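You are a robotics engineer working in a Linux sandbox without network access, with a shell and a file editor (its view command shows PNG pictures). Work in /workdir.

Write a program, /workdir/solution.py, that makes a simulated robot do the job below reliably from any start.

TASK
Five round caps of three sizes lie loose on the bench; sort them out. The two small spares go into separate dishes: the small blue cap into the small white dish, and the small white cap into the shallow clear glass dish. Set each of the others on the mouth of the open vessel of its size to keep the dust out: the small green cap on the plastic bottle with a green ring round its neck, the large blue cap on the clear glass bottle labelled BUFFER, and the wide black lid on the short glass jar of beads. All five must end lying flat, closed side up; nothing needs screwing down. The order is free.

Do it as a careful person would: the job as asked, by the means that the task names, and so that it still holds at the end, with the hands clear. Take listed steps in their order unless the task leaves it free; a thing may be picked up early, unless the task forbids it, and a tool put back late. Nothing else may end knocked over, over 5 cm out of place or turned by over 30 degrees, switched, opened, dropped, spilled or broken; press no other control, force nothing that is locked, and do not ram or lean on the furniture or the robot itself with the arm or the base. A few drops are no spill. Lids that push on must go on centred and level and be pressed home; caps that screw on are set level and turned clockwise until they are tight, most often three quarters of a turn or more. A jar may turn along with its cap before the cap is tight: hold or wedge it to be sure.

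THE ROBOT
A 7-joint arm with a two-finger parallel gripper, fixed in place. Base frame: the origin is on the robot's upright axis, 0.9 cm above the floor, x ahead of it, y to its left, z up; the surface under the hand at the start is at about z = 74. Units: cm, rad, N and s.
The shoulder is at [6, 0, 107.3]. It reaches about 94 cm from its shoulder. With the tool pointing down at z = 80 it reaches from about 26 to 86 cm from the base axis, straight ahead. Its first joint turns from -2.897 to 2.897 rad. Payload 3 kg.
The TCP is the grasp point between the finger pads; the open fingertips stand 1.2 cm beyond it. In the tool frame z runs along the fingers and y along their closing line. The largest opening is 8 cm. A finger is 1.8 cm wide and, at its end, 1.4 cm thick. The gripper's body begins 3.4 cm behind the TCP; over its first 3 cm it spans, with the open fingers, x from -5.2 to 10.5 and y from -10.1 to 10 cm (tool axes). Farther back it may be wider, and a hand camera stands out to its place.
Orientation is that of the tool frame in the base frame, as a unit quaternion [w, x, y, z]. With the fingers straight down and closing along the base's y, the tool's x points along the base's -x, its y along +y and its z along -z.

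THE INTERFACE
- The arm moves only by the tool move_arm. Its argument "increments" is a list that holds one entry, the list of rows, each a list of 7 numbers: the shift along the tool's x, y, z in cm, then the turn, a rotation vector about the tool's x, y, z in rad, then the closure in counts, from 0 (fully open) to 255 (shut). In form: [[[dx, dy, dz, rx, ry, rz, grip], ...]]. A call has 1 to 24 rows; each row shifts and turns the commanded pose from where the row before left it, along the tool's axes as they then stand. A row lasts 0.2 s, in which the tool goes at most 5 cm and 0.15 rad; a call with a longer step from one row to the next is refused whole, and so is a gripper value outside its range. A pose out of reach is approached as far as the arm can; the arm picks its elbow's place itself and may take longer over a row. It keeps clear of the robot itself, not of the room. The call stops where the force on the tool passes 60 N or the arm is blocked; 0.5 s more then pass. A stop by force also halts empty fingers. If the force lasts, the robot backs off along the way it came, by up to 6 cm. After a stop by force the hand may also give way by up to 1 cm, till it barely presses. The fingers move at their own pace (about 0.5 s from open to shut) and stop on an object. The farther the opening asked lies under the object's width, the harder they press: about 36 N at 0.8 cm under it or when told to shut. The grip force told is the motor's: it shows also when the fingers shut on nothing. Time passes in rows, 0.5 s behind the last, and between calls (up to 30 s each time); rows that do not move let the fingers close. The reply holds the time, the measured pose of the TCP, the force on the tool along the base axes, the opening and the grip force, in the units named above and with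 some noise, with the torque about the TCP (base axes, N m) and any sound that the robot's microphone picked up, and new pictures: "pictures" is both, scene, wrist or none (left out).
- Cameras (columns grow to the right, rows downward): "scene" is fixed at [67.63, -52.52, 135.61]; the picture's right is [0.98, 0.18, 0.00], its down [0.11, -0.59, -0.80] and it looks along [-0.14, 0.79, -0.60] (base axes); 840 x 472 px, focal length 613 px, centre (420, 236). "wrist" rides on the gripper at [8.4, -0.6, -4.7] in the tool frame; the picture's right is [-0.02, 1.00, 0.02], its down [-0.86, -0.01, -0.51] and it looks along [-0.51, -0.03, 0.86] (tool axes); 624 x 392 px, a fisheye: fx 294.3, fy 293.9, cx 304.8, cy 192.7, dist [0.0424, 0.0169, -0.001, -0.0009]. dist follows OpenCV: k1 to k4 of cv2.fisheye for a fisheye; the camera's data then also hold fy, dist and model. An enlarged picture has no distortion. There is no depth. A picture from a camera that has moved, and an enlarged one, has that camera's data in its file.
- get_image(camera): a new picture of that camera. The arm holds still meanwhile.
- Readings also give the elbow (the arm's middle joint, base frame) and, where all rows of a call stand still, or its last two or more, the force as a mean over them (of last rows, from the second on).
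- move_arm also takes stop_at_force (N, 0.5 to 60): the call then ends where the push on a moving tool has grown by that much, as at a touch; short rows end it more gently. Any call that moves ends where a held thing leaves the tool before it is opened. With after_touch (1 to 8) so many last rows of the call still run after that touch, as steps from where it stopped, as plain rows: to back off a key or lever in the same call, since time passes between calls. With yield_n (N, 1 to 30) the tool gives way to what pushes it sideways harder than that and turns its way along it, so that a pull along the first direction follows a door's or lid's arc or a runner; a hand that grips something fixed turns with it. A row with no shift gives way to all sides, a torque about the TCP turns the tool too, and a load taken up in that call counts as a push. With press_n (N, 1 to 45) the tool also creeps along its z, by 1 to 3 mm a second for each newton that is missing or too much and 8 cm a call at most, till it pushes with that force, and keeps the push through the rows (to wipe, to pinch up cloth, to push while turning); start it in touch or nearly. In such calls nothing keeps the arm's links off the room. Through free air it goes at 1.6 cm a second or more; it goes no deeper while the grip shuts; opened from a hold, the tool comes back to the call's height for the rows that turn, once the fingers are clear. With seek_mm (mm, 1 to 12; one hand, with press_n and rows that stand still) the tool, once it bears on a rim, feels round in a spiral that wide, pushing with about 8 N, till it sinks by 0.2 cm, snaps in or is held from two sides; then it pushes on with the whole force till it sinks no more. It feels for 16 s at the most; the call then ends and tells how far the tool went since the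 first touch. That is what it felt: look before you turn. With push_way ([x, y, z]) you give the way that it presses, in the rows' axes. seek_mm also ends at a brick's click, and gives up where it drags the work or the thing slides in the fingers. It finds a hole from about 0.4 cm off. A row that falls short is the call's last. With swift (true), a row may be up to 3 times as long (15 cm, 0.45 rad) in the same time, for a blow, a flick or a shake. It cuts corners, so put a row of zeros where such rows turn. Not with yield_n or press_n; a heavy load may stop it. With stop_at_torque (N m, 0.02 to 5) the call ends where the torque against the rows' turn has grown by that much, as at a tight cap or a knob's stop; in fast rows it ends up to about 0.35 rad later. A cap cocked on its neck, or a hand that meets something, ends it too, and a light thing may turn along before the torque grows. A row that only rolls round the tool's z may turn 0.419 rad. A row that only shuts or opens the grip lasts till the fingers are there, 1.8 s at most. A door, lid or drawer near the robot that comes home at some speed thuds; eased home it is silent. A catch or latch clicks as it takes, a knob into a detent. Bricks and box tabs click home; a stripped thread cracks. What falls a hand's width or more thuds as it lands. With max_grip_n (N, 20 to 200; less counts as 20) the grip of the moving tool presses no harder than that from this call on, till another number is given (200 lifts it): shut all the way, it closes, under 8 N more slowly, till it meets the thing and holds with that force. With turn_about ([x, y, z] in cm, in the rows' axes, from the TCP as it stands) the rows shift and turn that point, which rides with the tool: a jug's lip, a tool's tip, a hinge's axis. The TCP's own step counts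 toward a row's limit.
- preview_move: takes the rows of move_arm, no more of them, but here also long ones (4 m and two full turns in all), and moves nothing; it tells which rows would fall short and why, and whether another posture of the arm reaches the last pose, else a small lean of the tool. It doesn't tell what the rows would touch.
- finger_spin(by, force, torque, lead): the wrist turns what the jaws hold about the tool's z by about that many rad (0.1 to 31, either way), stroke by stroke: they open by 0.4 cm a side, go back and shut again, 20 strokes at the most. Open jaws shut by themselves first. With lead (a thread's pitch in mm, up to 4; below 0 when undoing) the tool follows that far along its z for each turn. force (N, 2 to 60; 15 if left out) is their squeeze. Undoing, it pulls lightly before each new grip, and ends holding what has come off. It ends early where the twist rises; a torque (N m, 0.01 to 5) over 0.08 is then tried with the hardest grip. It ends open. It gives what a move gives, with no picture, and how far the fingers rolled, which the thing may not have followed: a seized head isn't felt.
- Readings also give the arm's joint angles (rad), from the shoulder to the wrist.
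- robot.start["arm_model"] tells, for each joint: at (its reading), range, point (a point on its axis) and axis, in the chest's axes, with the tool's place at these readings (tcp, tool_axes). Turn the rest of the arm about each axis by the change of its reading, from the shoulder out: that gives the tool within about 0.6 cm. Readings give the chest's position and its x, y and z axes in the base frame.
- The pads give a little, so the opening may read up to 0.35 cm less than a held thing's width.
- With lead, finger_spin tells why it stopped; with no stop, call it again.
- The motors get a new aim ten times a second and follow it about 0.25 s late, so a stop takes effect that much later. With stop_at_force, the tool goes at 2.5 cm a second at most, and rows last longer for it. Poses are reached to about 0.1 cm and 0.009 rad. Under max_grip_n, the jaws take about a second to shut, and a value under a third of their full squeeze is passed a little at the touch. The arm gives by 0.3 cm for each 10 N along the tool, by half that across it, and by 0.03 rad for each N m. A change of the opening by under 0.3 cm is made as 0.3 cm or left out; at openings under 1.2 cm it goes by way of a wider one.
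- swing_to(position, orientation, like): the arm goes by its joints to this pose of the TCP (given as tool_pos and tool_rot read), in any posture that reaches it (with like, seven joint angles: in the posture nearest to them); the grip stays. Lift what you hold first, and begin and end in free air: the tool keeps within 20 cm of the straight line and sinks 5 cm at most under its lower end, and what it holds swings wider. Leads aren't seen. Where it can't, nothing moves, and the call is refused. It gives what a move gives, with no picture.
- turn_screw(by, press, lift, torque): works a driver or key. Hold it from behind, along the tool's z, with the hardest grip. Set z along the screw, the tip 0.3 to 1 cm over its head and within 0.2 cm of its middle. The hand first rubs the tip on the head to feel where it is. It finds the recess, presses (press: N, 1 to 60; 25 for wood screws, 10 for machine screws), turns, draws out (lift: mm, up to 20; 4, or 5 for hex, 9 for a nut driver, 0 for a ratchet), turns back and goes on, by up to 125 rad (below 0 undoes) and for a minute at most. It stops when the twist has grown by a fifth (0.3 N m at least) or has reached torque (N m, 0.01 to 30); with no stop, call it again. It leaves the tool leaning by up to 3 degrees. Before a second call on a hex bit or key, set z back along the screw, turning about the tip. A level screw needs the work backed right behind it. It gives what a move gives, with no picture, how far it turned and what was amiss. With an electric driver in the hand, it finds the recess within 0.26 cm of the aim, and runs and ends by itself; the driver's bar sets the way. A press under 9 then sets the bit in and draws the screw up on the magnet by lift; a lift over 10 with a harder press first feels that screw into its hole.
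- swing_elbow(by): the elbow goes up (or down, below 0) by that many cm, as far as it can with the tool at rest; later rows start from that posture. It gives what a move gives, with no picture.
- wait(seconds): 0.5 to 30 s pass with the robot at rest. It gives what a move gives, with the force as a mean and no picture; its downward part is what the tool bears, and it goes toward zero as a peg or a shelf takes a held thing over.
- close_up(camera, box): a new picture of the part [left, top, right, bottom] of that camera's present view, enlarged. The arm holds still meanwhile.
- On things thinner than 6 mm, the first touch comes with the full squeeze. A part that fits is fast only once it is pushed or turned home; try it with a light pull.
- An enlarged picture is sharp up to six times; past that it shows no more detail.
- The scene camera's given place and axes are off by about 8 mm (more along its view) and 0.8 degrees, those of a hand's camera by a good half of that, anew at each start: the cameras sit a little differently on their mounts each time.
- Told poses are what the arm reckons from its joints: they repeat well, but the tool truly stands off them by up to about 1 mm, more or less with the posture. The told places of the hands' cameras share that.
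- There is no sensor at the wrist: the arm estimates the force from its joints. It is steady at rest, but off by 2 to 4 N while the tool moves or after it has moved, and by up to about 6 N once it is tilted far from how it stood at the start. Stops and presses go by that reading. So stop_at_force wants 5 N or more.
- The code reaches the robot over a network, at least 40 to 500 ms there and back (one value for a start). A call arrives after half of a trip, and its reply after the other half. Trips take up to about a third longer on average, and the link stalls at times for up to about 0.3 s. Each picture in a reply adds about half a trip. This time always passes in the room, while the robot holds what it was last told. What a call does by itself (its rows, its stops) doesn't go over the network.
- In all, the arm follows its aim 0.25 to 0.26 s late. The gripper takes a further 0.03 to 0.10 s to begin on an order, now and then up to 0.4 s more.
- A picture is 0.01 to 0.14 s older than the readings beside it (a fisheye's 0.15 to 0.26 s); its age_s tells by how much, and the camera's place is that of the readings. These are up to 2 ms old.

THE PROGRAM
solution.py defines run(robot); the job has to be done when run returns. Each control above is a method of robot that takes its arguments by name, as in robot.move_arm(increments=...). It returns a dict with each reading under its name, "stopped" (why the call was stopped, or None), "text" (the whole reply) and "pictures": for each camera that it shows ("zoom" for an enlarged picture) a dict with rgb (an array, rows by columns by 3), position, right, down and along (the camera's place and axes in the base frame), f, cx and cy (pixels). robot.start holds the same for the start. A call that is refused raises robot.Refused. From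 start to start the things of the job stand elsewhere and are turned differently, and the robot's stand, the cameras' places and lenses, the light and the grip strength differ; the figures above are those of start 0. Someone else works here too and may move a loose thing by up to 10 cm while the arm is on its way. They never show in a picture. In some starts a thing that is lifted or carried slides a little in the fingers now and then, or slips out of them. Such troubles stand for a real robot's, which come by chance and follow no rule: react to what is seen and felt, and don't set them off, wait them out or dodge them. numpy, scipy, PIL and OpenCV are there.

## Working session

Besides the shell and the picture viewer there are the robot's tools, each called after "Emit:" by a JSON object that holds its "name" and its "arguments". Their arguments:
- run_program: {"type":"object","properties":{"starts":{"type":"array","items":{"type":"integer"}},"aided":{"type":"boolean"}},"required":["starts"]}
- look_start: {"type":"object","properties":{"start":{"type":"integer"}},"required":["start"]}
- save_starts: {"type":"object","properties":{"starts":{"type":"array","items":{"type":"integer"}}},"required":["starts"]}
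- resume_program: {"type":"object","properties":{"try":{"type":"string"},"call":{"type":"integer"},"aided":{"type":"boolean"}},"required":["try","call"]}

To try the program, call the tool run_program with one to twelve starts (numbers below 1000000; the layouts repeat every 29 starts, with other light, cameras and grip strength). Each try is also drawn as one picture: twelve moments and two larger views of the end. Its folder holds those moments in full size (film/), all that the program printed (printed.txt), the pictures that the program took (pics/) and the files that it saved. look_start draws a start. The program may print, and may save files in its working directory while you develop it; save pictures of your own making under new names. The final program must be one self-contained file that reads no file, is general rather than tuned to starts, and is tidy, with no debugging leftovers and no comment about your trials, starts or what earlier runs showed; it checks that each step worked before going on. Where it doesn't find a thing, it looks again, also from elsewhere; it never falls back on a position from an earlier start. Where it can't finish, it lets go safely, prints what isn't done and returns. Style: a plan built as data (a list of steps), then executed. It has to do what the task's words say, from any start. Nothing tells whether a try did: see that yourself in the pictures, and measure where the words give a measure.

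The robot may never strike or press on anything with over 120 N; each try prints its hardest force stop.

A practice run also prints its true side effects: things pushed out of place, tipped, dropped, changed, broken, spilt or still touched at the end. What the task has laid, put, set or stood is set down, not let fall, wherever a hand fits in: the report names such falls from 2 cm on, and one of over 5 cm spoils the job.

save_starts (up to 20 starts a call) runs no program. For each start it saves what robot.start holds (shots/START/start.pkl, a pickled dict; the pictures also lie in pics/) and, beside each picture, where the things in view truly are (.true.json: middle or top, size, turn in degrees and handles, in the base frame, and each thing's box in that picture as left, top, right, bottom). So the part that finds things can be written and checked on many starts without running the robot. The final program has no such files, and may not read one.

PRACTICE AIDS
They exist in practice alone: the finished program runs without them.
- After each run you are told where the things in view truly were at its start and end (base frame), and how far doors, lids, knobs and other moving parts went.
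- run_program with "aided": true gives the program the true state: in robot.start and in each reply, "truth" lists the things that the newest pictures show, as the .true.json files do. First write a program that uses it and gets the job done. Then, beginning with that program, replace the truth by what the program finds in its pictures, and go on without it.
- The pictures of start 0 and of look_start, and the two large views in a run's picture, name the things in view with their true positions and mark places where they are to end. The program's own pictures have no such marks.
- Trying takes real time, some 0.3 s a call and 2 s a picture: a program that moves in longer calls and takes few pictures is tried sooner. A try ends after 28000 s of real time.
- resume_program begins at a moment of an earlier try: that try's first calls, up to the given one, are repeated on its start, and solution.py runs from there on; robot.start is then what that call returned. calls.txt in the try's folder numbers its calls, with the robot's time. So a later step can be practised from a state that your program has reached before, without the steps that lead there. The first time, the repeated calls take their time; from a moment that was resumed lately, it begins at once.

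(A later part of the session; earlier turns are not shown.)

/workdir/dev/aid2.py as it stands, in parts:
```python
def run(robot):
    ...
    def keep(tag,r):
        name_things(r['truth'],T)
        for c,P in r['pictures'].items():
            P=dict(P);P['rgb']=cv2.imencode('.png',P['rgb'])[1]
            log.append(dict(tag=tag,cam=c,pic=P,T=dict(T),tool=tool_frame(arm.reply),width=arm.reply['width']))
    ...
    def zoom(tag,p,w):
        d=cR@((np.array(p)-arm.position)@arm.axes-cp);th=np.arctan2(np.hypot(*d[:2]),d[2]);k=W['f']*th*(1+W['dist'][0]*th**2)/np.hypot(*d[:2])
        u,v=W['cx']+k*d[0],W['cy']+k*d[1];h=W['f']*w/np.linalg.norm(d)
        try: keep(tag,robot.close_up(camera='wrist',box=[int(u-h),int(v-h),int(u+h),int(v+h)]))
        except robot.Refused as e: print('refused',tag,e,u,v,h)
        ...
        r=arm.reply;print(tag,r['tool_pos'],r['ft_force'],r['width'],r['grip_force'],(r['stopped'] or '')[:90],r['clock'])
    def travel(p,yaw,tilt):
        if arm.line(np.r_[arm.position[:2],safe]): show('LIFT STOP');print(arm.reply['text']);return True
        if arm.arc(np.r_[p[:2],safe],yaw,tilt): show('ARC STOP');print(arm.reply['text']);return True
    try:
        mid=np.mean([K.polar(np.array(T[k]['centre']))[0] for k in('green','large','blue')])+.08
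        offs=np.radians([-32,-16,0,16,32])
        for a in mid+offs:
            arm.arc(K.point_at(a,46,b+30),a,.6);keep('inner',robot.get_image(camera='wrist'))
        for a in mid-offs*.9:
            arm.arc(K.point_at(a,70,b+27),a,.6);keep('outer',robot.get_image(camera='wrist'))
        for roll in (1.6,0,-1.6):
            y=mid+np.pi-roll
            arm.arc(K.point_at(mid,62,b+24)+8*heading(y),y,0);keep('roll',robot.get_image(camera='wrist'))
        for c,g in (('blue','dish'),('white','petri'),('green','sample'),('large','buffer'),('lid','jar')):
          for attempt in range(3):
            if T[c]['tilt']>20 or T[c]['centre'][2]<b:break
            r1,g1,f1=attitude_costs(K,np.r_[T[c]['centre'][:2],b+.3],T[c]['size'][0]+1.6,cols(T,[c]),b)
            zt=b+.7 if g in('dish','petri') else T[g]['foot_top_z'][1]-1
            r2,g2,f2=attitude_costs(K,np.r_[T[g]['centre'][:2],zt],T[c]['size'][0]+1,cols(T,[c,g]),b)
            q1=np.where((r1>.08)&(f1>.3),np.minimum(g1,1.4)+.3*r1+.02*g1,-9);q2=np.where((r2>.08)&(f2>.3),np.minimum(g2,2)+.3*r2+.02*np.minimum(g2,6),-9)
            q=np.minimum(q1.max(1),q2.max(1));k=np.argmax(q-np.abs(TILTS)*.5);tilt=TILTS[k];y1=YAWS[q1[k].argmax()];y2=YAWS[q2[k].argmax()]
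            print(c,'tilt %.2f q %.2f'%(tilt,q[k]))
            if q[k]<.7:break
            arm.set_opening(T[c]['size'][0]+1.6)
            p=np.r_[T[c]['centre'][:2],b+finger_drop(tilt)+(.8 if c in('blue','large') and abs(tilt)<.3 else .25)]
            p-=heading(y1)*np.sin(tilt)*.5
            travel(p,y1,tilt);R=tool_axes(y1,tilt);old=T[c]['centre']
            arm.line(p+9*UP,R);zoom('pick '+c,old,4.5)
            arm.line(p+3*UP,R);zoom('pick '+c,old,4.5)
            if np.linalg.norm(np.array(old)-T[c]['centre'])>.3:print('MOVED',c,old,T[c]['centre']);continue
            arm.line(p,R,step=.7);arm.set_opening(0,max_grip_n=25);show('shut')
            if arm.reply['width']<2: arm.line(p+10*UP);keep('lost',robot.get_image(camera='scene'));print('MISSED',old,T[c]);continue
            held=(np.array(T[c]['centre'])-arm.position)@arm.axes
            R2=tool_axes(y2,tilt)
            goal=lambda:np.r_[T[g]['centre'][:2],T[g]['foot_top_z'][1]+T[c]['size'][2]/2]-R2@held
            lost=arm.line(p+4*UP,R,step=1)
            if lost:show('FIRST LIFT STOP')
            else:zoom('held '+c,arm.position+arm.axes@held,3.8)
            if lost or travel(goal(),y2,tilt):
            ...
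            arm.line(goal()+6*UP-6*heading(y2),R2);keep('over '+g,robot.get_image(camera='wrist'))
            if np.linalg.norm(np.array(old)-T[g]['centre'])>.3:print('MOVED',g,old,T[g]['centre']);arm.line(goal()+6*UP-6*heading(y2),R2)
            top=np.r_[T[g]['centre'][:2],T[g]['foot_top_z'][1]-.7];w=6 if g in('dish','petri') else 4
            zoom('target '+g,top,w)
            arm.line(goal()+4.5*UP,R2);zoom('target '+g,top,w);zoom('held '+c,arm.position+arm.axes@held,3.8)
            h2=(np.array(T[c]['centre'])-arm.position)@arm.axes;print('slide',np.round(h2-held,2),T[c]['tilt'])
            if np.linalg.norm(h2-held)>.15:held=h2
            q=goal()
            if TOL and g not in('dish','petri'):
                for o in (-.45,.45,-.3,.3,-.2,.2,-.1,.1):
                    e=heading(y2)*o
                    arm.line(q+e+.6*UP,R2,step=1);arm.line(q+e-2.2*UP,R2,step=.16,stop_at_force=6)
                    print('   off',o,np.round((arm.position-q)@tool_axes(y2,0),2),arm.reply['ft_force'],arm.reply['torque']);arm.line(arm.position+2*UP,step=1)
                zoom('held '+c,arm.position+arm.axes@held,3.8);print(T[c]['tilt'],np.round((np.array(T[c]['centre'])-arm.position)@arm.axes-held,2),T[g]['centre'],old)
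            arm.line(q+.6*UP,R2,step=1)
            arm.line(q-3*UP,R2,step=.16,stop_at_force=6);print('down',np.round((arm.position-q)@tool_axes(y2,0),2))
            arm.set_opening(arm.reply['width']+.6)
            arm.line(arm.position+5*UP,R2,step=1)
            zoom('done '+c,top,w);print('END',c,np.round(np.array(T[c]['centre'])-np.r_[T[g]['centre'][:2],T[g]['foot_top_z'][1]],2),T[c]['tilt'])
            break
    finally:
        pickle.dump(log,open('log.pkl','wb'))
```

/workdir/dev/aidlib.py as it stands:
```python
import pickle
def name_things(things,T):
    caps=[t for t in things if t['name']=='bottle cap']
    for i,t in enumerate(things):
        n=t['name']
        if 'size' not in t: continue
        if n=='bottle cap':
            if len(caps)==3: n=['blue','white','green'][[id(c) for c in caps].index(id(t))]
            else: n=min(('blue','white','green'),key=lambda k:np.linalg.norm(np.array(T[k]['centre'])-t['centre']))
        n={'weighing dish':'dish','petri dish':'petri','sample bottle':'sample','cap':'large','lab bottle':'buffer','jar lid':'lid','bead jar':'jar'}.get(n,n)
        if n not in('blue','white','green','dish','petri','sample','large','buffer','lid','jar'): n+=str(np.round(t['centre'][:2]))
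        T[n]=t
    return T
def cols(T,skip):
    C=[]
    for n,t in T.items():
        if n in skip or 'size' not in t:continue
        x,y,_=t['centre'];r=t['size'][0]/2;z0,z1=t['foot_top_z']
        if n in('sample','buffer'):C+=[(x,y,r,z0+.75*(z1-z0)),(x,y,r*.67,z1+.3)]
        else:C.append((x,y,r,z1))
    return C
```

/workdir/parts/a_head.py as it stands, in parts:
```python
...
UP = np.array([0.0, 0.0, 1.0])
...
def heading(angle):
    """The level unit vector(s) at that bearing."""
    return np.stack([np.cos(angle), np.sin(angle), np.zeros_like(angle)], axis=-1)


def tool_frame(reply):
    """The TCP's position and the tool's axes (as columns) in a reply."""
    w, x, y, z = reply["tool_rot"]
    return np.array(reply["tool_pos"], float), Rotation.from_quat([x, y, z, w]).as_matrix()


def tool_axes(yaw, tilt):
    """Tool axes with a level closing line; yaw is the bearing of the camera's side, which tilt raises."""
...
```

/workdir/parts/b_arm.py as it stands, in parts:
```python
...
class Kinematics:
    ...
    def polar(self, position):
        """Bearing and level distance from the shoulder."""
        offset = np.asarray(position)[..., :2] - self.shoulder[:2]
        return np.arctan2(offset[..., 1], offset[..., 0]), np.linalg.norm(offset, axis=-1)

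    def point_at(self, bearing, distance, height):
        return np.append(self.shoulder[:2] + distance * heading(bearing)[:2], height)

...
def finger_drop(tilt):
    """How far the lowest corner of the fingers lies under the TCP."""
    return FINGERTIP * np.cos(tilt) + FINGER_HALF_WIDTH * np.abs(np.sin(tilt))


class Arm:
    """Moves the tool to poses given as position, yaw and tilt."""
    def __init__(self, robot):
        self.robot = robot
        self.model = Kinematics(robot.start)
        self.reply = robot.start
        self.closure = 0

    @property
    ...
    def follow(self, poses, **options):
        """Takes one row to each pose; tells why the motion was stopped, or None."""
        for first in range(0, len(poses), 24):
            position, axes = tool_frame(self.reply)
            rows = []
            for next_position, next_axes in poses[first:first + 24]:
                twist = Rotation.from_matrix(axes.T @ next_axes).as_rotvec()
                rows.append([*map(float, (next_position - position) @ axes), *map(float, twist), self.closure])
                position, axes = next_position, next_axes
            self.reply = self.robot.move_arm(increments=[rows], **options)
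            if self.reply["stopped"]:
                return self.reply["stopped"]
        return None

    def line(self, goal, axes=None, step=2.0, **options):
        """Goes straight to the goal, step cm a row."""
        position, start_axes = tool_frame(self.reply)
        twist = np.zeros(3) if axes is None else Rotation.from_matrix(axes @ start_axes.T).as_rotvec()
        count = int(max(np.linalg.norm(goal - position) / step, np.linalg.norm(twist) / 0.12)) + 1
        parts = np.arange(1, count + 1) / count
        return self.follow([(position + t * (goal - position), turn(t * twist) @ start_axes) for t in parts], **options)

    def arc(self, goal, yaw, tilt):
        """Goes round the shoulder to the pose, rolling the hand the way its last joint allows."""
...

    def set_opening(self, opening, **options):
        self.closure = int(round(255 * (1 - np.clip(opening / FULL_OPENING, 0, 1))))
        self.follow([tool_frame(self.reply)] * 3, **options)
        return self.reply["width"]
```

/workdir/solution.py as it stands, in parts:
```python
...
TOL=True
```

View /workdir/dev/m1.png

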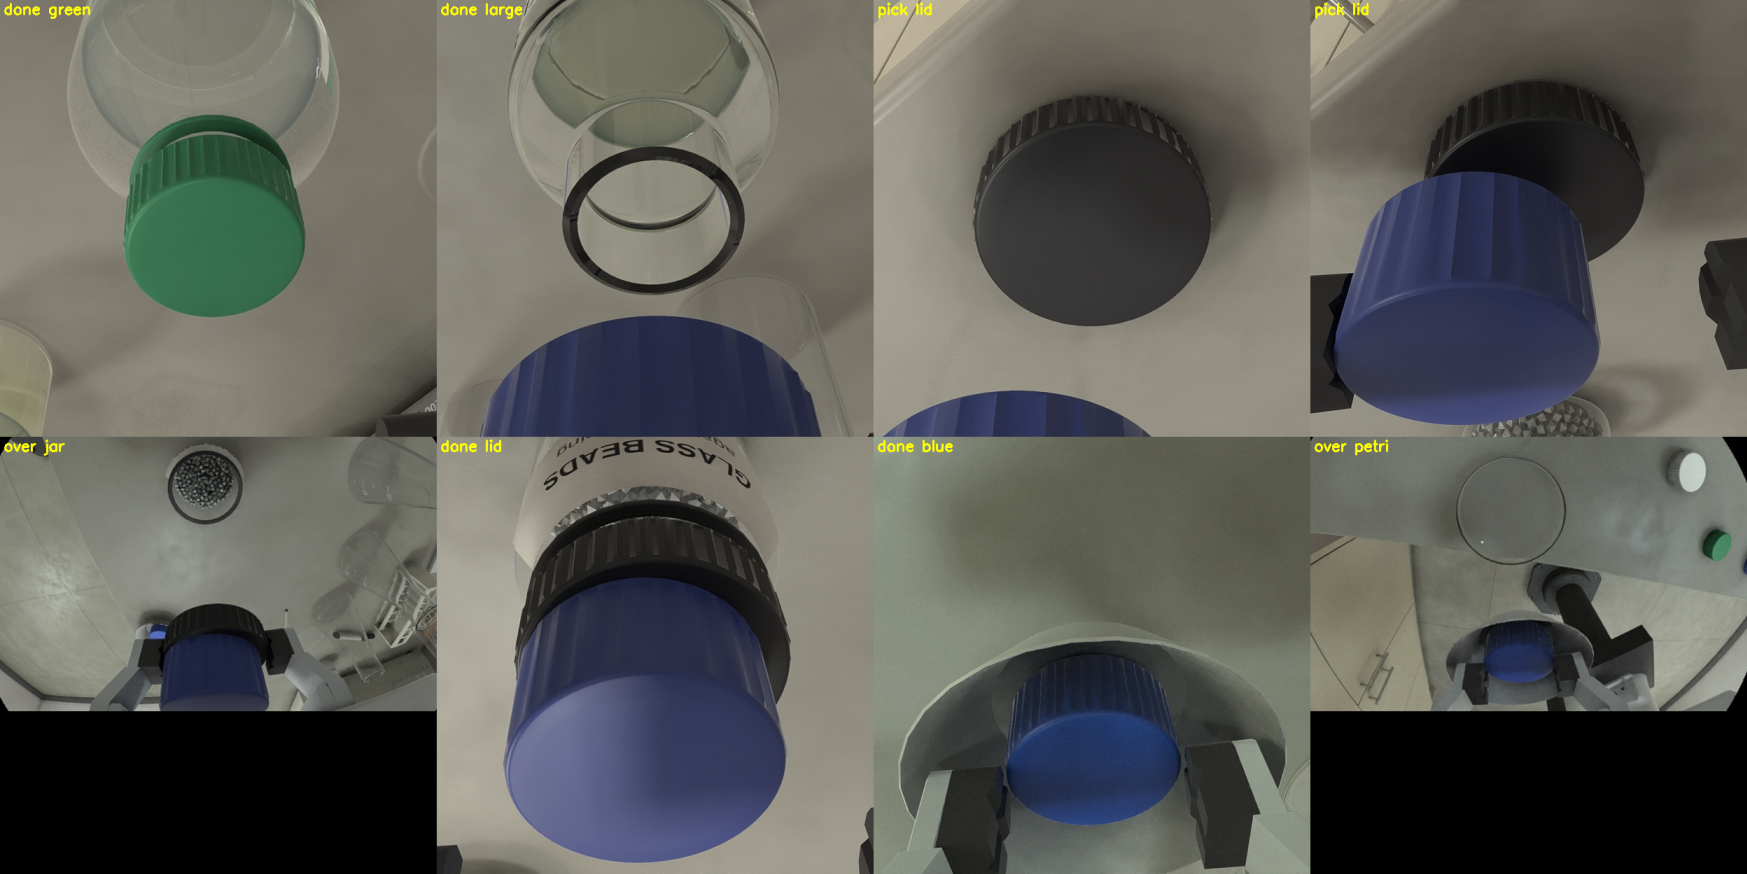

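View /workdir/dev/m2.png

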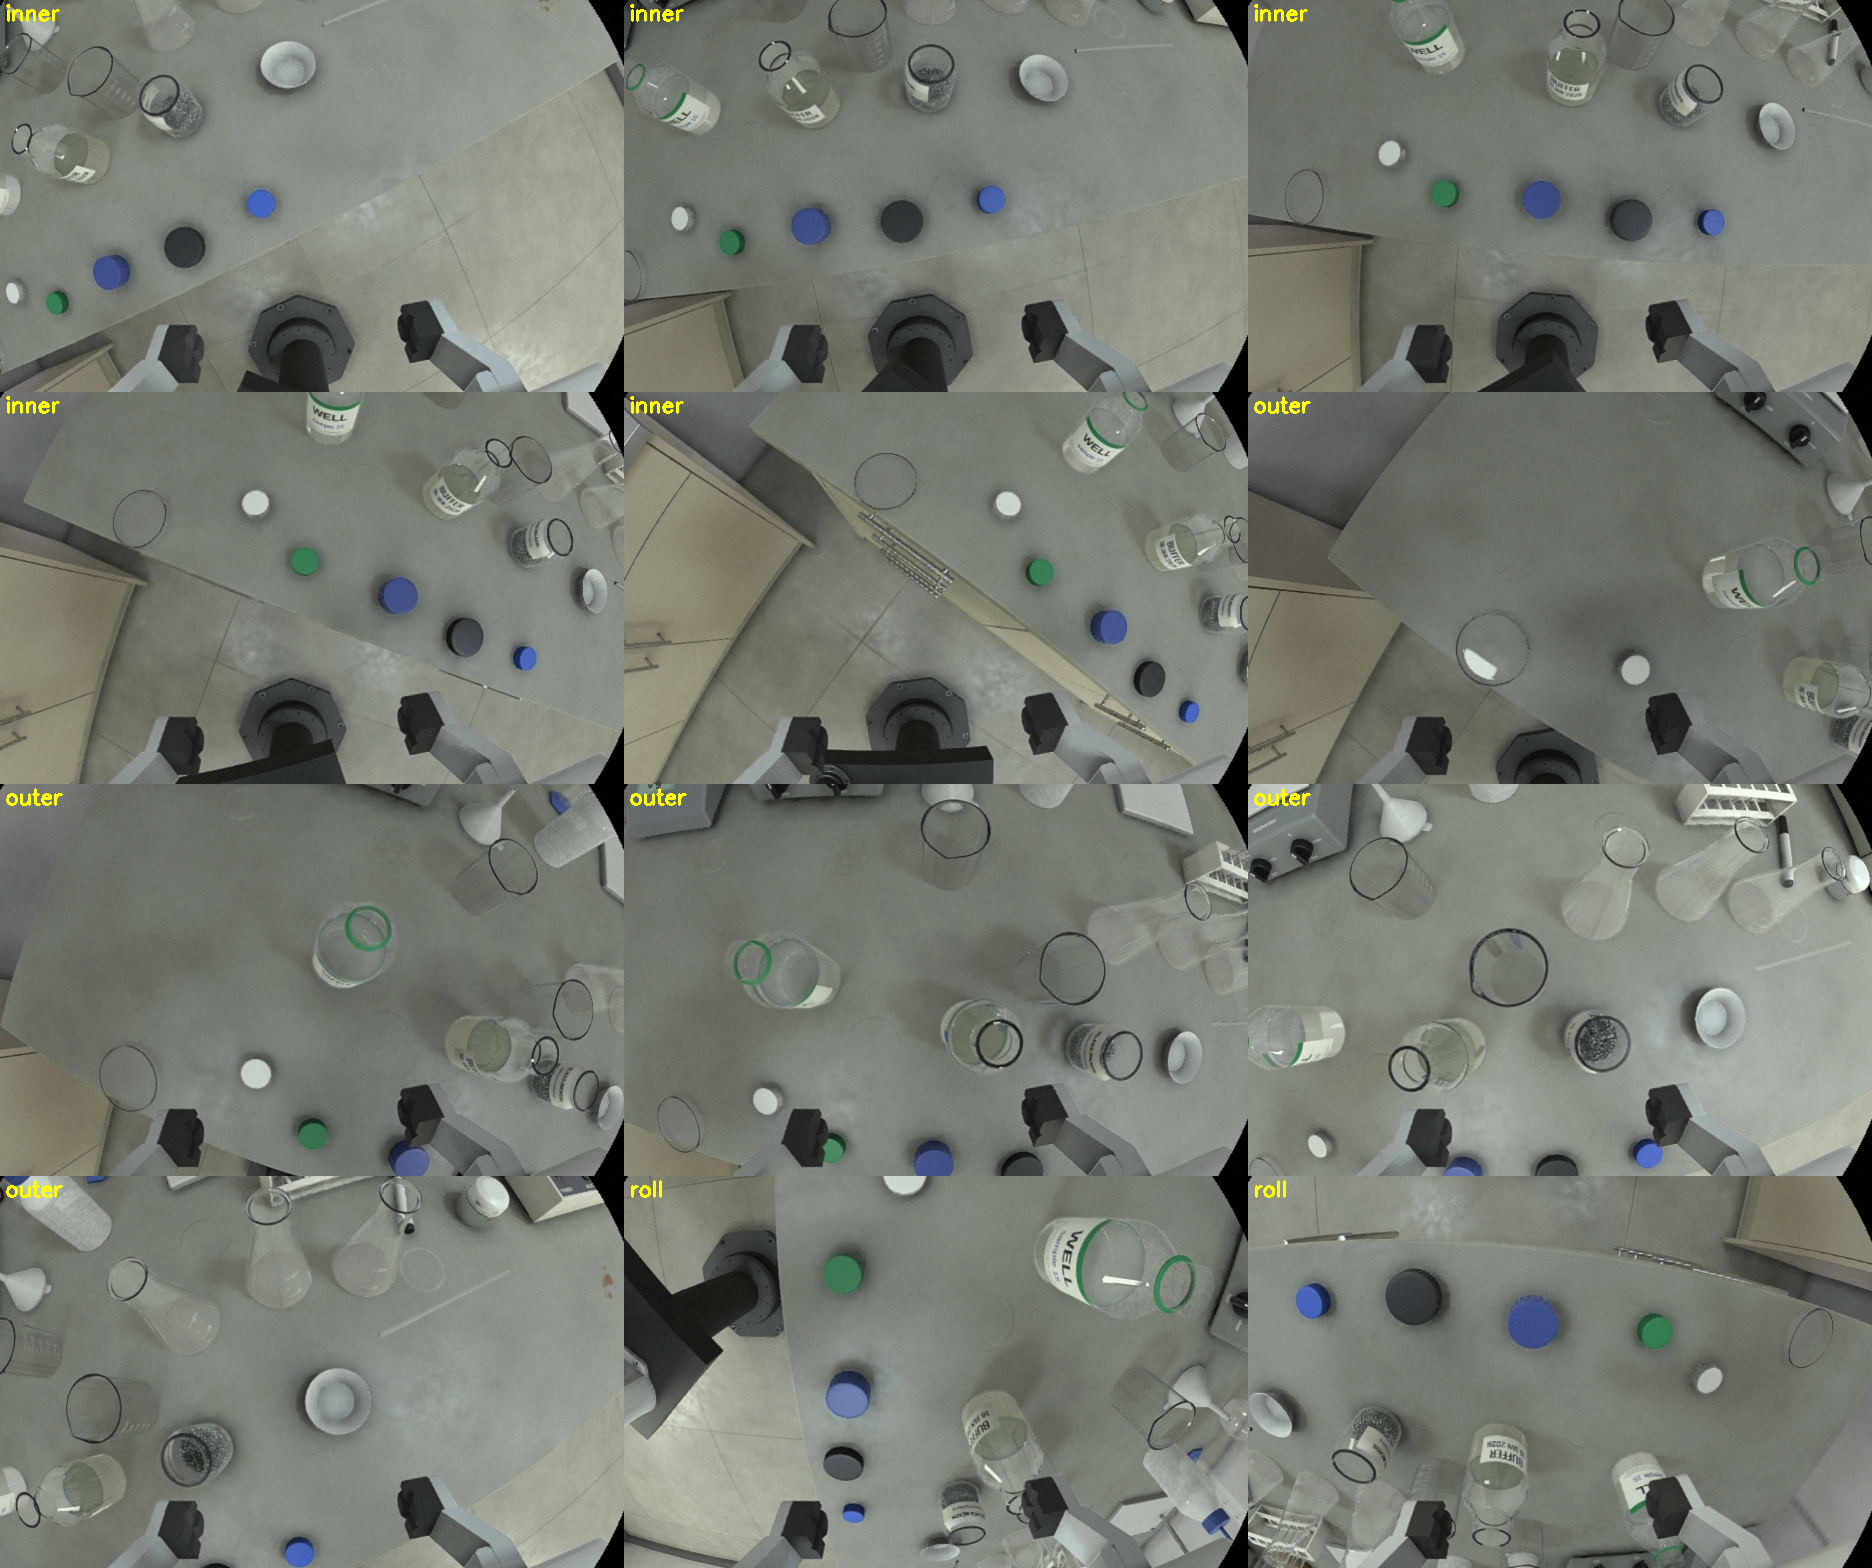

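```bash
cd /workdir; python3 - <<'E'
s=open('parts/b_arm.py').read()
s=s.replace('''            position, axes = tool_frame(self.reply)
            rows = []
            for next_position, next_axes in poses[first:first + 24]:
                twist = Rotation.from_matrix(axes.T @ next_axes).as_rotvec()
                rows.append([*map(float, (next_position - position) @ axes), *map(float, twist), self.closure])
                position, axes = next_position, next_axes
            self.reply = self.robot.move_arm(increments=[rows], **options)
            if self.reply["stopped"]:
                return''','''            rows = []
            for position, axes in poses[first:first + 24]:
                shift = (position - self.aim[0]) @ self.aim[1]
                twist = Rotation.from_matrix(self.aim[1].T @ axes).as_rotvec()
                rows.append([*map(float, shift), *map(float, twist), self.closure])
                self.aim = position, axes
            self.reply = self.robot.move_arm(increments=[rows], **options)
            if self.reply["stopped"] or "press_n" in options:
                self.aim = tool_frame(self.reply)
                return''')
s=s.replace("position, start_axes = tool_frame(self.reply)","position, start_axes = self.aim")
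s=s.replace("self.follow([tool_frame(self.reply)] * 3","self.follow([self.aim] * 3")
s=s.replace("        self.closure = 0\n","        self.aim = tool_frame(robot.start)\n        self.closure = 0\n")
open('parts/b_arm.py','w').write(s)
E
cat > dev/aid3.py <<'E'
def run(robot):
    np.set_printoptions(suppress=True,precision=3)
    arm=Arm(robot);K=arm.model
    T=name_things(robot.start['truth'],{})
    b=T['green']['foot_top_z'][0];safe=T['sample']['foot_top_z'][1]+5
    def show(tag):
        r=arm.reply;print(tag,'err',arm.position-arm.aim[0],Rotation.from_matrix(arm.axes@arm.aim[1].T).as_rotvec(),r['ft_force'],r['clock'])
    def travel(p,yaw,tilt):
        return arm.line(np.r_[arm.position[:2],safe]) or arm.arc(np.r_[p[:2],safe],yaw,tilt)
    for c,g in (('large','buffer'),('green','sample'),('lid','jar')):
        y1=K.polar(np.array(T[c]['centre']))[0]+np.pi;y2=K.polar(np.array(T[g]['centre']))[0]+np.pi
        arm.set_opening(T[c]['size'][0]+1.6)
        p=np.r_[T[c]['centre'][:2],b+1.2+(.8 if c=='large' else .25)]
        travel(p,y1,0);arm.line(p+2*UP);arm.line(p,step=.7);arm.set_opening(0,max_grip_n=20);print(c,'pick err',(arm.position-p)@arm.axes,arm.reply['width'],arm.reply['grip_force'])
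        q=np.r_[T[g]['centre'][:2],T[g]['foot_top_z'][1]+arm.position[2]-b]
        if travel(q,y2,0):print(arm.reply['text']);continue
        arm.line(q+.6*UP,step=1);show('over')
        if c=='large':
            for i in range(3):arm.follow([arm.aim]);show('still')
            for i in range(2):arm.reply=robot.wait(seconds=2);show('wait')
            for i in range(8):arm.line(arm.aim[0]+[.03,0,0]);show('x')
            for i in range(8):arm.line(arm.aim[0]-[.03,0,0]);show('-x')
            for i in range(6):arm.line(arm.aim[0]+[0,0,.2]);show('z')
            for i in range(6):arm.line(arm.aim[0]-[0,0,.2]);show('-z')
        for o in ([0,0],[.15,0],[0,.2],[-.2,-.1]):
            e=np.r_[o,0]
            arm.line(q+e+.4*UP,step=1);arm.line(q+e-2.2*UP,step=.16,stop_at_force=5)
            print('touch',o,arm.position-q,arm.reply['ft_force'])
            t=arm.reply['clock']
            arm.follow([arm.aim]*4,press_n=6,seek_mm=3.5)
            print('  seek',arm.position-q,arm.reply['ft_force'],round(arm.reply['clock']-t,1),arm.reply['text'].split('clock')[0], [k for k in arm.reply if k not in robot.start])
            arm.line(np.r_[arm.position[:2],q[2]+.6],step=.5)
        name_things(robot.get_image(camera='scene')['truth'],T);print(T[c],T[g])
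        arm.line(q+.4*UP,step=1);arm.line(q-2.2*UP,step=.16,stop_at_force=5);arm.follow([arm.aim]*4,press_n=6,seek_mm=3.5)
        arm.set_opening(arm.reply['width']+1.5);arm.line(arm.position+5*UP,step=1)
E
cat parts/a_head.py parts/b_arm.py parts/d_plan.py dev/aidlib.py dev/aid3.py > solution.py; cat >> solution.py <<'E'
_run=run
def run(robot):
    import contextlib
    with open('out.txt','w') as f, contextlib.redirect_stdout(f): _run(robot)
E
```

```text
(no output)
```

Emit:
{"name": "run_program", "arguments": {"starts": [29], "aided": true}}

```text
start 29: the program ran to its end; ended at 397 s after 126 calls; force stops 0; side effects: none; picture: runs/007_start29/film.png
truly, at the start (base frame, cm): bottle cap middle [67.8, 9.5, 74.7], turned -61.0 degrees; weighing dish middle [81.9, -2.9, 75.1], turned 161.0 degrees; bottle cap middle [35.4, 42.8, 74.7], turned -63.0 degrees; petri dish middle [26.6, 51.3, 74.6], turned -19.0 degrees; bottle cap middle [42.0, 35.1, 74.7], turned -71.0 degrees; sample bottle middle [41.8, 64.8, 81.4], turned -122.0 degrees; cap middle [55.0, 31.1, 75.2], turned -64.0 degrees; lab bottle middle [60.2, 53.4, 80.3], turned -70.0 degrees; jar lid middle [59.7, 16.2, 74.7], turned -96.0 degrees; bead jar middle [73.6, 18.7, 78.3], turned -141.0 degrees
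truly, at the end (base frame, cm): bottle cap middle [67.8, 9.5, 74.7], turned -61.0 degrees; weighing dish middle [81.9, -2.9, 75.1], turned 161.0 degrees; bottle cap middle [35.4, 42.8, 74.7], turned -63.0 degrees; petri dish middle [26.6, 51.3, 74.6], turned -19.0 degrees; sample bottle middle [41.8, 64.9, 81.4], turned -53.0 degrees; lab bottle middle [60.3, 52.9, 80.3], turned -30.0 degrees; jar lid middle [73.4, 18.5, 82.6], turned -97.0 degrees; bead jar middle [73.4, 18.5, 78.3], turned -114.0 degrees; lab beaker middle [75.2, 38.7, 78.5], turned 3.0 degrees; conical flask middle [87.6, 33.4, 80.7], turned -11.0 degrees; conical flask middle [96.7, 25.7, 80.7], turned -27.0 degrees; conical flask middle [102.5, 16.8, 80.7], turned -62.0 degrees; lab beaker middle [75.3, 50.6, 78.5], turned -31.0 degrees; stirring rod middle [104.1, 4.6, 74.3], turned -39.0 degrees; wash bottle middle [94.1, 49.5, 83.1], turned 158.0 degrees; test tube middle [108.8, 31.2, 81.2], turned -42.0 degrees
truly, parts that move: top bench drawer slides from 0 (shut) to 445 (open) mm: 0 at the start, 0 to 0 on the way, 0 at the end; stirrer plate stir dial turns from 0 (shut) to 180 (open) degrees: 0 at the start, 0 to 0 on the way, 0 at the end; second bench drawer slides from 0 (shut) to 445 (open) mm: 0 at the start, 0 to 0 on the way, 0 at the end; left glassware cupboard door turns from 0 (shut) to 108 (open) degrees: 0 at the start, 0 to 0 on the way, 0 at the end; stirrer plate heat dial turns from 270 (shut) to 0 (open) degrees: 270 at the start, 270 to 270 on the way, 270 at the end; third bench drawer slides from 0 (shut) to 445 (open) mm: 0 at the start, 0 to 0 on the way, 0 at the end; lab balance tare button slides from 0 (shut) to 2 (open) mm: -0 at the start, -0 to -0 on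 the way, -0 at the end; lab balance side door slides from 0 (shut) to 101 (open) mm: 0 at the start, 0 to 0 on the way, 0 at the end
```

```bash
cd /workdir; cat runs/007_start29/out.txt | cut -c1-330
```

```text
large pick err [ 0.021  0.06  -0.04 ] 4.33 16.8
over err [-0.07  0.07 -0.01] [-0.003  0.001  0.002] [-1.1, 0.4, -0.1] 17.4
still err [-0.06  0.08  0.03] [-0.003  0.001  0.002] [-1.1, 0.5, -0.2] 18.2
still err [-0.06  0.08  0.02] [-0.003  0.001  0.002] [-1.2, 0.5, -0.1] 18.9
still err [-0.06  0.08  0.02] [-0.003  0.001  0.002] [-1.3, 0.5, -0.2] 19.7
wait err [-0.06  0.08  0.02] [-0.003  0.001  0.002] [-1.2, 0.4, 0.0] 22.3
wait err [-0.07  0.08  0.02] [-0.003  0.001  0.002] [-1.2, 0.5, -0.1] 24.8
x err [-0.09  0.08  0.02] [-0.003  0.001  0.002] [-1.2, 0.4, -0.2] 25.6
x err [-0.12  0.08  0.02] [-0.003  0.001  0.002] [-1.3, 0.6, -0.1] 26.4
x err [-0.    0.05  0.02] [-0.003  0.001  0.002] [-1.2, -0.1, 0.1] 27.1
x err [-0.04  0.05  0.02] [-0.003  0.001  0.002] [-1.1, -0.2, 0.1] 27.9
x err [-0.07  0.05  0.02] [-0.003  0.001  0.002] [-1.2, -0.2, 0.0] 28.7
x err [-0.1   0.05  0.02] [-0.003  0.001  0.002] [-1.0, -0.3, 0.0] 29.5
x err [-0.04  0.09  0.01] [-0.003  0.001  0.002] [-1.1, 0.0, 0.1] 30.2
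x err [-0.07  0.09  0.02] [-0.003  0.001  0.002] [-1.1, 0.0, 0.1] 31.0
-x err [-0.04  0.09  0.02] [-0.003  0.001  0.002] [-1.2, 0.0, 0.2] 31.8
-x err [-0.01  0.09  0.02] [-0.003  0.001  0.002] [-1.1, 0.0, 0.3] 32.5
-x err [-0.08  0.05  0.02] [-0.003  0.001  0.002] [-0.8, -0.3, -0.1] 33.3
-x err [-0.05  0.06  0.01] [-0.003  0.001  0.002] [-0.7, -0.2, -0.3] 34.1
-x err [-0.02  0.06  0.01] [-0.003  0.001  0.002] [-0.9, -0.2, -0.3] 34.9
-x err [0.01 0.06 0.01] [-0.003  0.001  0.002] [-0.9, -0.3, -0.1] 35.6
-x err [-0.11  0.08 -0.01] [-0.003  0.001  0.002] [-0.3, -0.5, -0.2] 36.4
-x err [-0.07  0.08  0.  ] [-0.003  0.001  0.002] [-0.4, -0.4, -0.3] 37.2
z err [-0.08  0.09  0.03] [-0.003  0.001  0.002] [0.2, -0.7, -0.2] 38.0
z err [-0.06  0.08  0.03] [-0.003  0.001  0.002] [0.1, -0.8, -0.1] 38.7
z err [-0.09  0.09  0.04] [-0.003  0.001  0.002] [0.2, 0.0, 0.2] 39.5
z err [-0.07  0.07  0.06] [-0.003  0.001  0.002] [0.4, -0.7, 0.7] 40.3
z err [-0.08  0.11  0.02] [-0.003  0.001  0.002] [0.1, -1.0, 0.7] 41.0
z err [-0.08  0.07  0.06] [-0.003  0.001  0.002] [0.4, -1.4, 0.4] 41.8
-z err [-0.09  0.09 -0.  ] [-0.003  0.001  0.002] [-0.1, -1.3, 0.6] 42.6
-z err [-0.06  0.09  0.01] [-0.003  0.001  0.002] [-0.4, -0.9, 1.1] 43.4
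-z err [-0.08  0.07  0.01] [-0.003  0.001  0.002] [-1.4, -1.4, 0.1] 44.2
-z err [-0.08  0.08  0.04] [-0.003  0.001  0.002] [-1.0, -1.2, 0.2] 44.9
-z err [-0.08  0.08  0.01] [-0.003  0.001  0.002] [-0.7, -0.6, 0.2] 45.7
-z err [-0.09  0.08  0.02] [-0.003  0.001  0.002] [-0.5, -0.9, 1.0] 46.5
touch [0, 0] [-0.04  0.09  0.02] [0.2, -0.1, 1.2]
  seek [-0.04 -0.05 -1.44] [-0.1, -0.9, 2.6] 4.5  ['mean force', "joints allow a turn about the tool's z of", 'the tool went since the first touch', 'stopped in row 4']
touch [0.15, 0] [ 0.18 -0.02  0.04] [0.6, -0.1, 1.4]
  seek [-0.21 -0.12 -1.45] [-0.3, -0.9, 2.6] 7.5  ['mean force', "joints allow a turn about the tool's z of", 'the tool went since the first touch', 'stopped in row 4']
touch [0, 0.2] [-0.01  0.27  0.01] [-1.3, 0.7, 1.6]
  seek [0.15 0.23 0.01] [-0.2, 1.7, 5.6] 17.1  ['mean force', "joints allow a turn about the tool's z of", 'the tool went since the first touch']
touch [-0.2, -0.1] [-0.2  -0.25 -1.43] [-1.0, 0.1, 1.9]
  seek [-0.03 -0.19 -1.49] [-2.2, 1.6, 6.0] 17.2  ['mean force', "joints allow a turn about the tool's z of", 'the tool went since the first touch']
{'name': 'cap', 'centre': [60.3, 53.0, 88.2], 'size': [4.4, 4.4, 2.4], 'yaw': -53.0, 'tilt': 0, 'foot_top_z': [87.0, 89.4]} {'name': 'lab bottle', 'centre': [60.3, 53.0, 82.1], 'size': [6.6, 6.6, 12.7], 'yaw': -41.0, 'tilt': 0, 'foot_top_z': [75.7, 88.5]}
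green pick err [0.066 0.133 0.18 ] 3.28 16.9
over err [-0.07 -0.01 -0.19] [-0.002 -0.001 -0.003] [1.4, 0.5, 1.5] 153.0
touch [0, 0] [-0.08  0.01 -0.91] [0.4, -1.8, 1.9]
  seek [ 0.   -0.08 -0.9 ] [0.5, 1.4, 7.0] 17.2  ['mean force', "joints allow a turn about the tool's z of", 'the tool went since the first touch']
touch [0.15, 0] [ 0.12 -0.19 -0.92] [-0.3, -0.3, -0.9]
  seek [ 0.1  -0.43 -0.9 ] [1.9, 2.4, 4.0] 17.2  ['mean force', "joints allow a turn about the tool's z of", 'the tool went since the first touch']
touch [0, 0.2] [ 0.03  0.16 -0.92] [1.1, 0.2, -1.7]
  seek [ 0.06  0.36 -0.94] [-0.4, 0.3, 3.3] 17.1  ['mean force', "joints allow a turn about the tool's z of", 'the tool went since the first touch']
touch [-0.2, -0.1] [-0.05 -0.12 -0.92] [-0.2, -0.2, -0.5]
  seek [-0.06 -0.35 -0.95] [0.9, -0.5, 3.5] 17.2  ['mean force', "joints allow a turn about the tool's z of", 'the tool went since the first touch']
{'name': 'bottle cap', 'centre': [41.8, 64.5, 90.0], 'size': [3.3, 3.3, 1.5], 'yaw': -52.0, 'tilt': 0, 'foot_top_z': [89.2, 90.7]} {'name': 'sample bottle', 'centre': [41.9, 64.6, 82.8], 'size': [6.7, 6.7, 14.8], 'yaw': -61.0, 'tilt': 0, 'foot_top_z': [75.3, 90.2]}
lid pick err [-0.016 -0.015  0.24 ] 5.02 15.9
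over err [-0.03 -0.01 -0.14] [ 0.003 -0.004 -0.001] [-0.5, -1.5, 1.7] 285.4
touch [0, 0] [-0.03  0.02 -0.78] [-0.3, -1.1, 0.8]
  seek [-0.06 -0.16 -0.79] [1.7, -0.8, 6.2] 17.1  ['mean force', "joints allow a turn about the tool's z of", 'the tool went since the first touch']
touch [0.15, 0] [ 0.07  0.01 -0.76] [-0.2, -0.6, -0.6]
  seek [-0.02 -0.19 -0.79] [-0.5, -0.9, 4.3] 17.2  ['mean force', "joints allow a turn about the tool's z of", 'the tool went since the first touch']
touch [0, 0.2] [ 0.04  0.27 -0.78] [-0.7, -1.7, -1.3]
  seek [ 0.04  0.1  -0.79] [1.3, 0.1, 5.4] 17.2  ['mean force', "joints allow a turn about the tool's z of", 'the tool went since the first touch']
touch [-0.2, -0.1] [-0.2  -0.14 -0.79] [-0.2, -0.7, -0.4]
  seek [-0.17 -0.33 -0.8 ] [1.1, -1.5, 6.0] 17.1  ['mean force', "joints allow a turn about the tool's z of", 'the tool went since the first touch']
{'name': 'jar lid', 'centre': [73.3, 18.4, 83.8], 'size': [5.1, 5.1, 1.4], 'yaw': -97.0, 'tilt': 0, 'foot_top_z': [83.1, 84.5]} {'name': 'bead jar', 'centre': [73.3, 18.4, 79.5], 'size': [6.0, 6.0, 8.7], 'yaw': -120.0, 'tilt': 0, 'foot_top_z': [75.2, 83.9]}
```

```bash
cd /workdir; python3 - <<'E'
s=open('parts/b_arm.py').read()
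s=s.replace('''    def set_opening(''','''    def home_in(self, goal, step=0.8):
        """Comes down to the goal, making up for the arm's offset on the last half centimetre."""
        return (self.line(goal + 0.5 * UP, step=step)
                or self.line(goal + self.aim[0] - self.position, step=step))

    def set_opening(''')
open('parts/b_arm.py','w').write(s)
s=open('dev/aid2.py').read()
s=s.replace("box=[int(u-h),int(v-h),int(u+h),int(v+h)]","box=[int(max(0,u-h)),int(v-max(2,min(h,v,392-v))),int(min(624,u+h)),int(v+max(2,min(h,v,392-v)))]")
s=s.replace("K.point_at(a,46,b+30),a,.6","K.point_at(a,52,robot.start['tool_pos'][2]-3),a,.6").replace("K.point_at(a,70,b+27),a,.6","K.point_at(a,75,b+29),a,.75")
s=s.replace("K.point_at(mid,62,b+24)+8*heading(y),y,0","K.point_at(mid,62,b+26)+8*heading(y),y,0.15")
s=s.replace("arm.line(p,R,step=.7);","arm.home_in(p);")
s=s.replace("(.8 if c in('blue','large')","(.9 if c in('blue','large')")
a=s.index("            if TOL and");b=s.index("            arm.line(arm.position+5*UP")
s=s[:a]+'''            if g=='dish':
                arm.home_in(np.r_[q[:2],T[g]['foot_top_z'][1]+.2+finger_drop(tilt)])
            else:
              for o in [0]+list(.1*np.exp(1j*np.arange(6)*np.pi/3)):
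                e=np.array([np.real(o),np.imag(o),0])
                if arm.home_in(q+e+.4*UP):show('HOME STOP');break
                arm.line(arm.aim[0]-2.5*UP,step=.16,stop_at_force=6);print('down',np.round((arm.position-q)@tool_axes(y2,0),2))
                if q[2]-arm.position[2]>.4:break
                arm.line(arm.position+.9*UP)
            arm.set_opening(arm.reply['width']+(.7 if g=='petri' else 1.4));show('open')
'''+s[b:]
s=s.replace("        pickle.dump(log","        pickle.dump(log")
s=s.replace("        name_things(r['truth'],T)\n","        old=dict(T);name_things(r['truth'],T)\n        for k in old:\n            if np.linalg.norm(np.array(old[k]['centre'])-T[k]['centre'])>1 and abs(T[k]['foot_top_z'][0]-b)<.2:print('CHANGED',k,old[k]['centre'],T[k]['centre'],T[k]['tilt'],'at',tag,arm.reply['clock'])\n")
s+='''
_run=run
def run(robot):
    import contextlib
    with open('out.txt','w') as f, contextlib.redirect_stdout(f): _run(robot)
'''
open('dev/aid2.py','w').write(s)
E
cat parts/a_head.py parts/b_arm.py parts/d_plan.py dev/aidlib.py dev/aid2.py > solution.py
```

```text
(no output)
```

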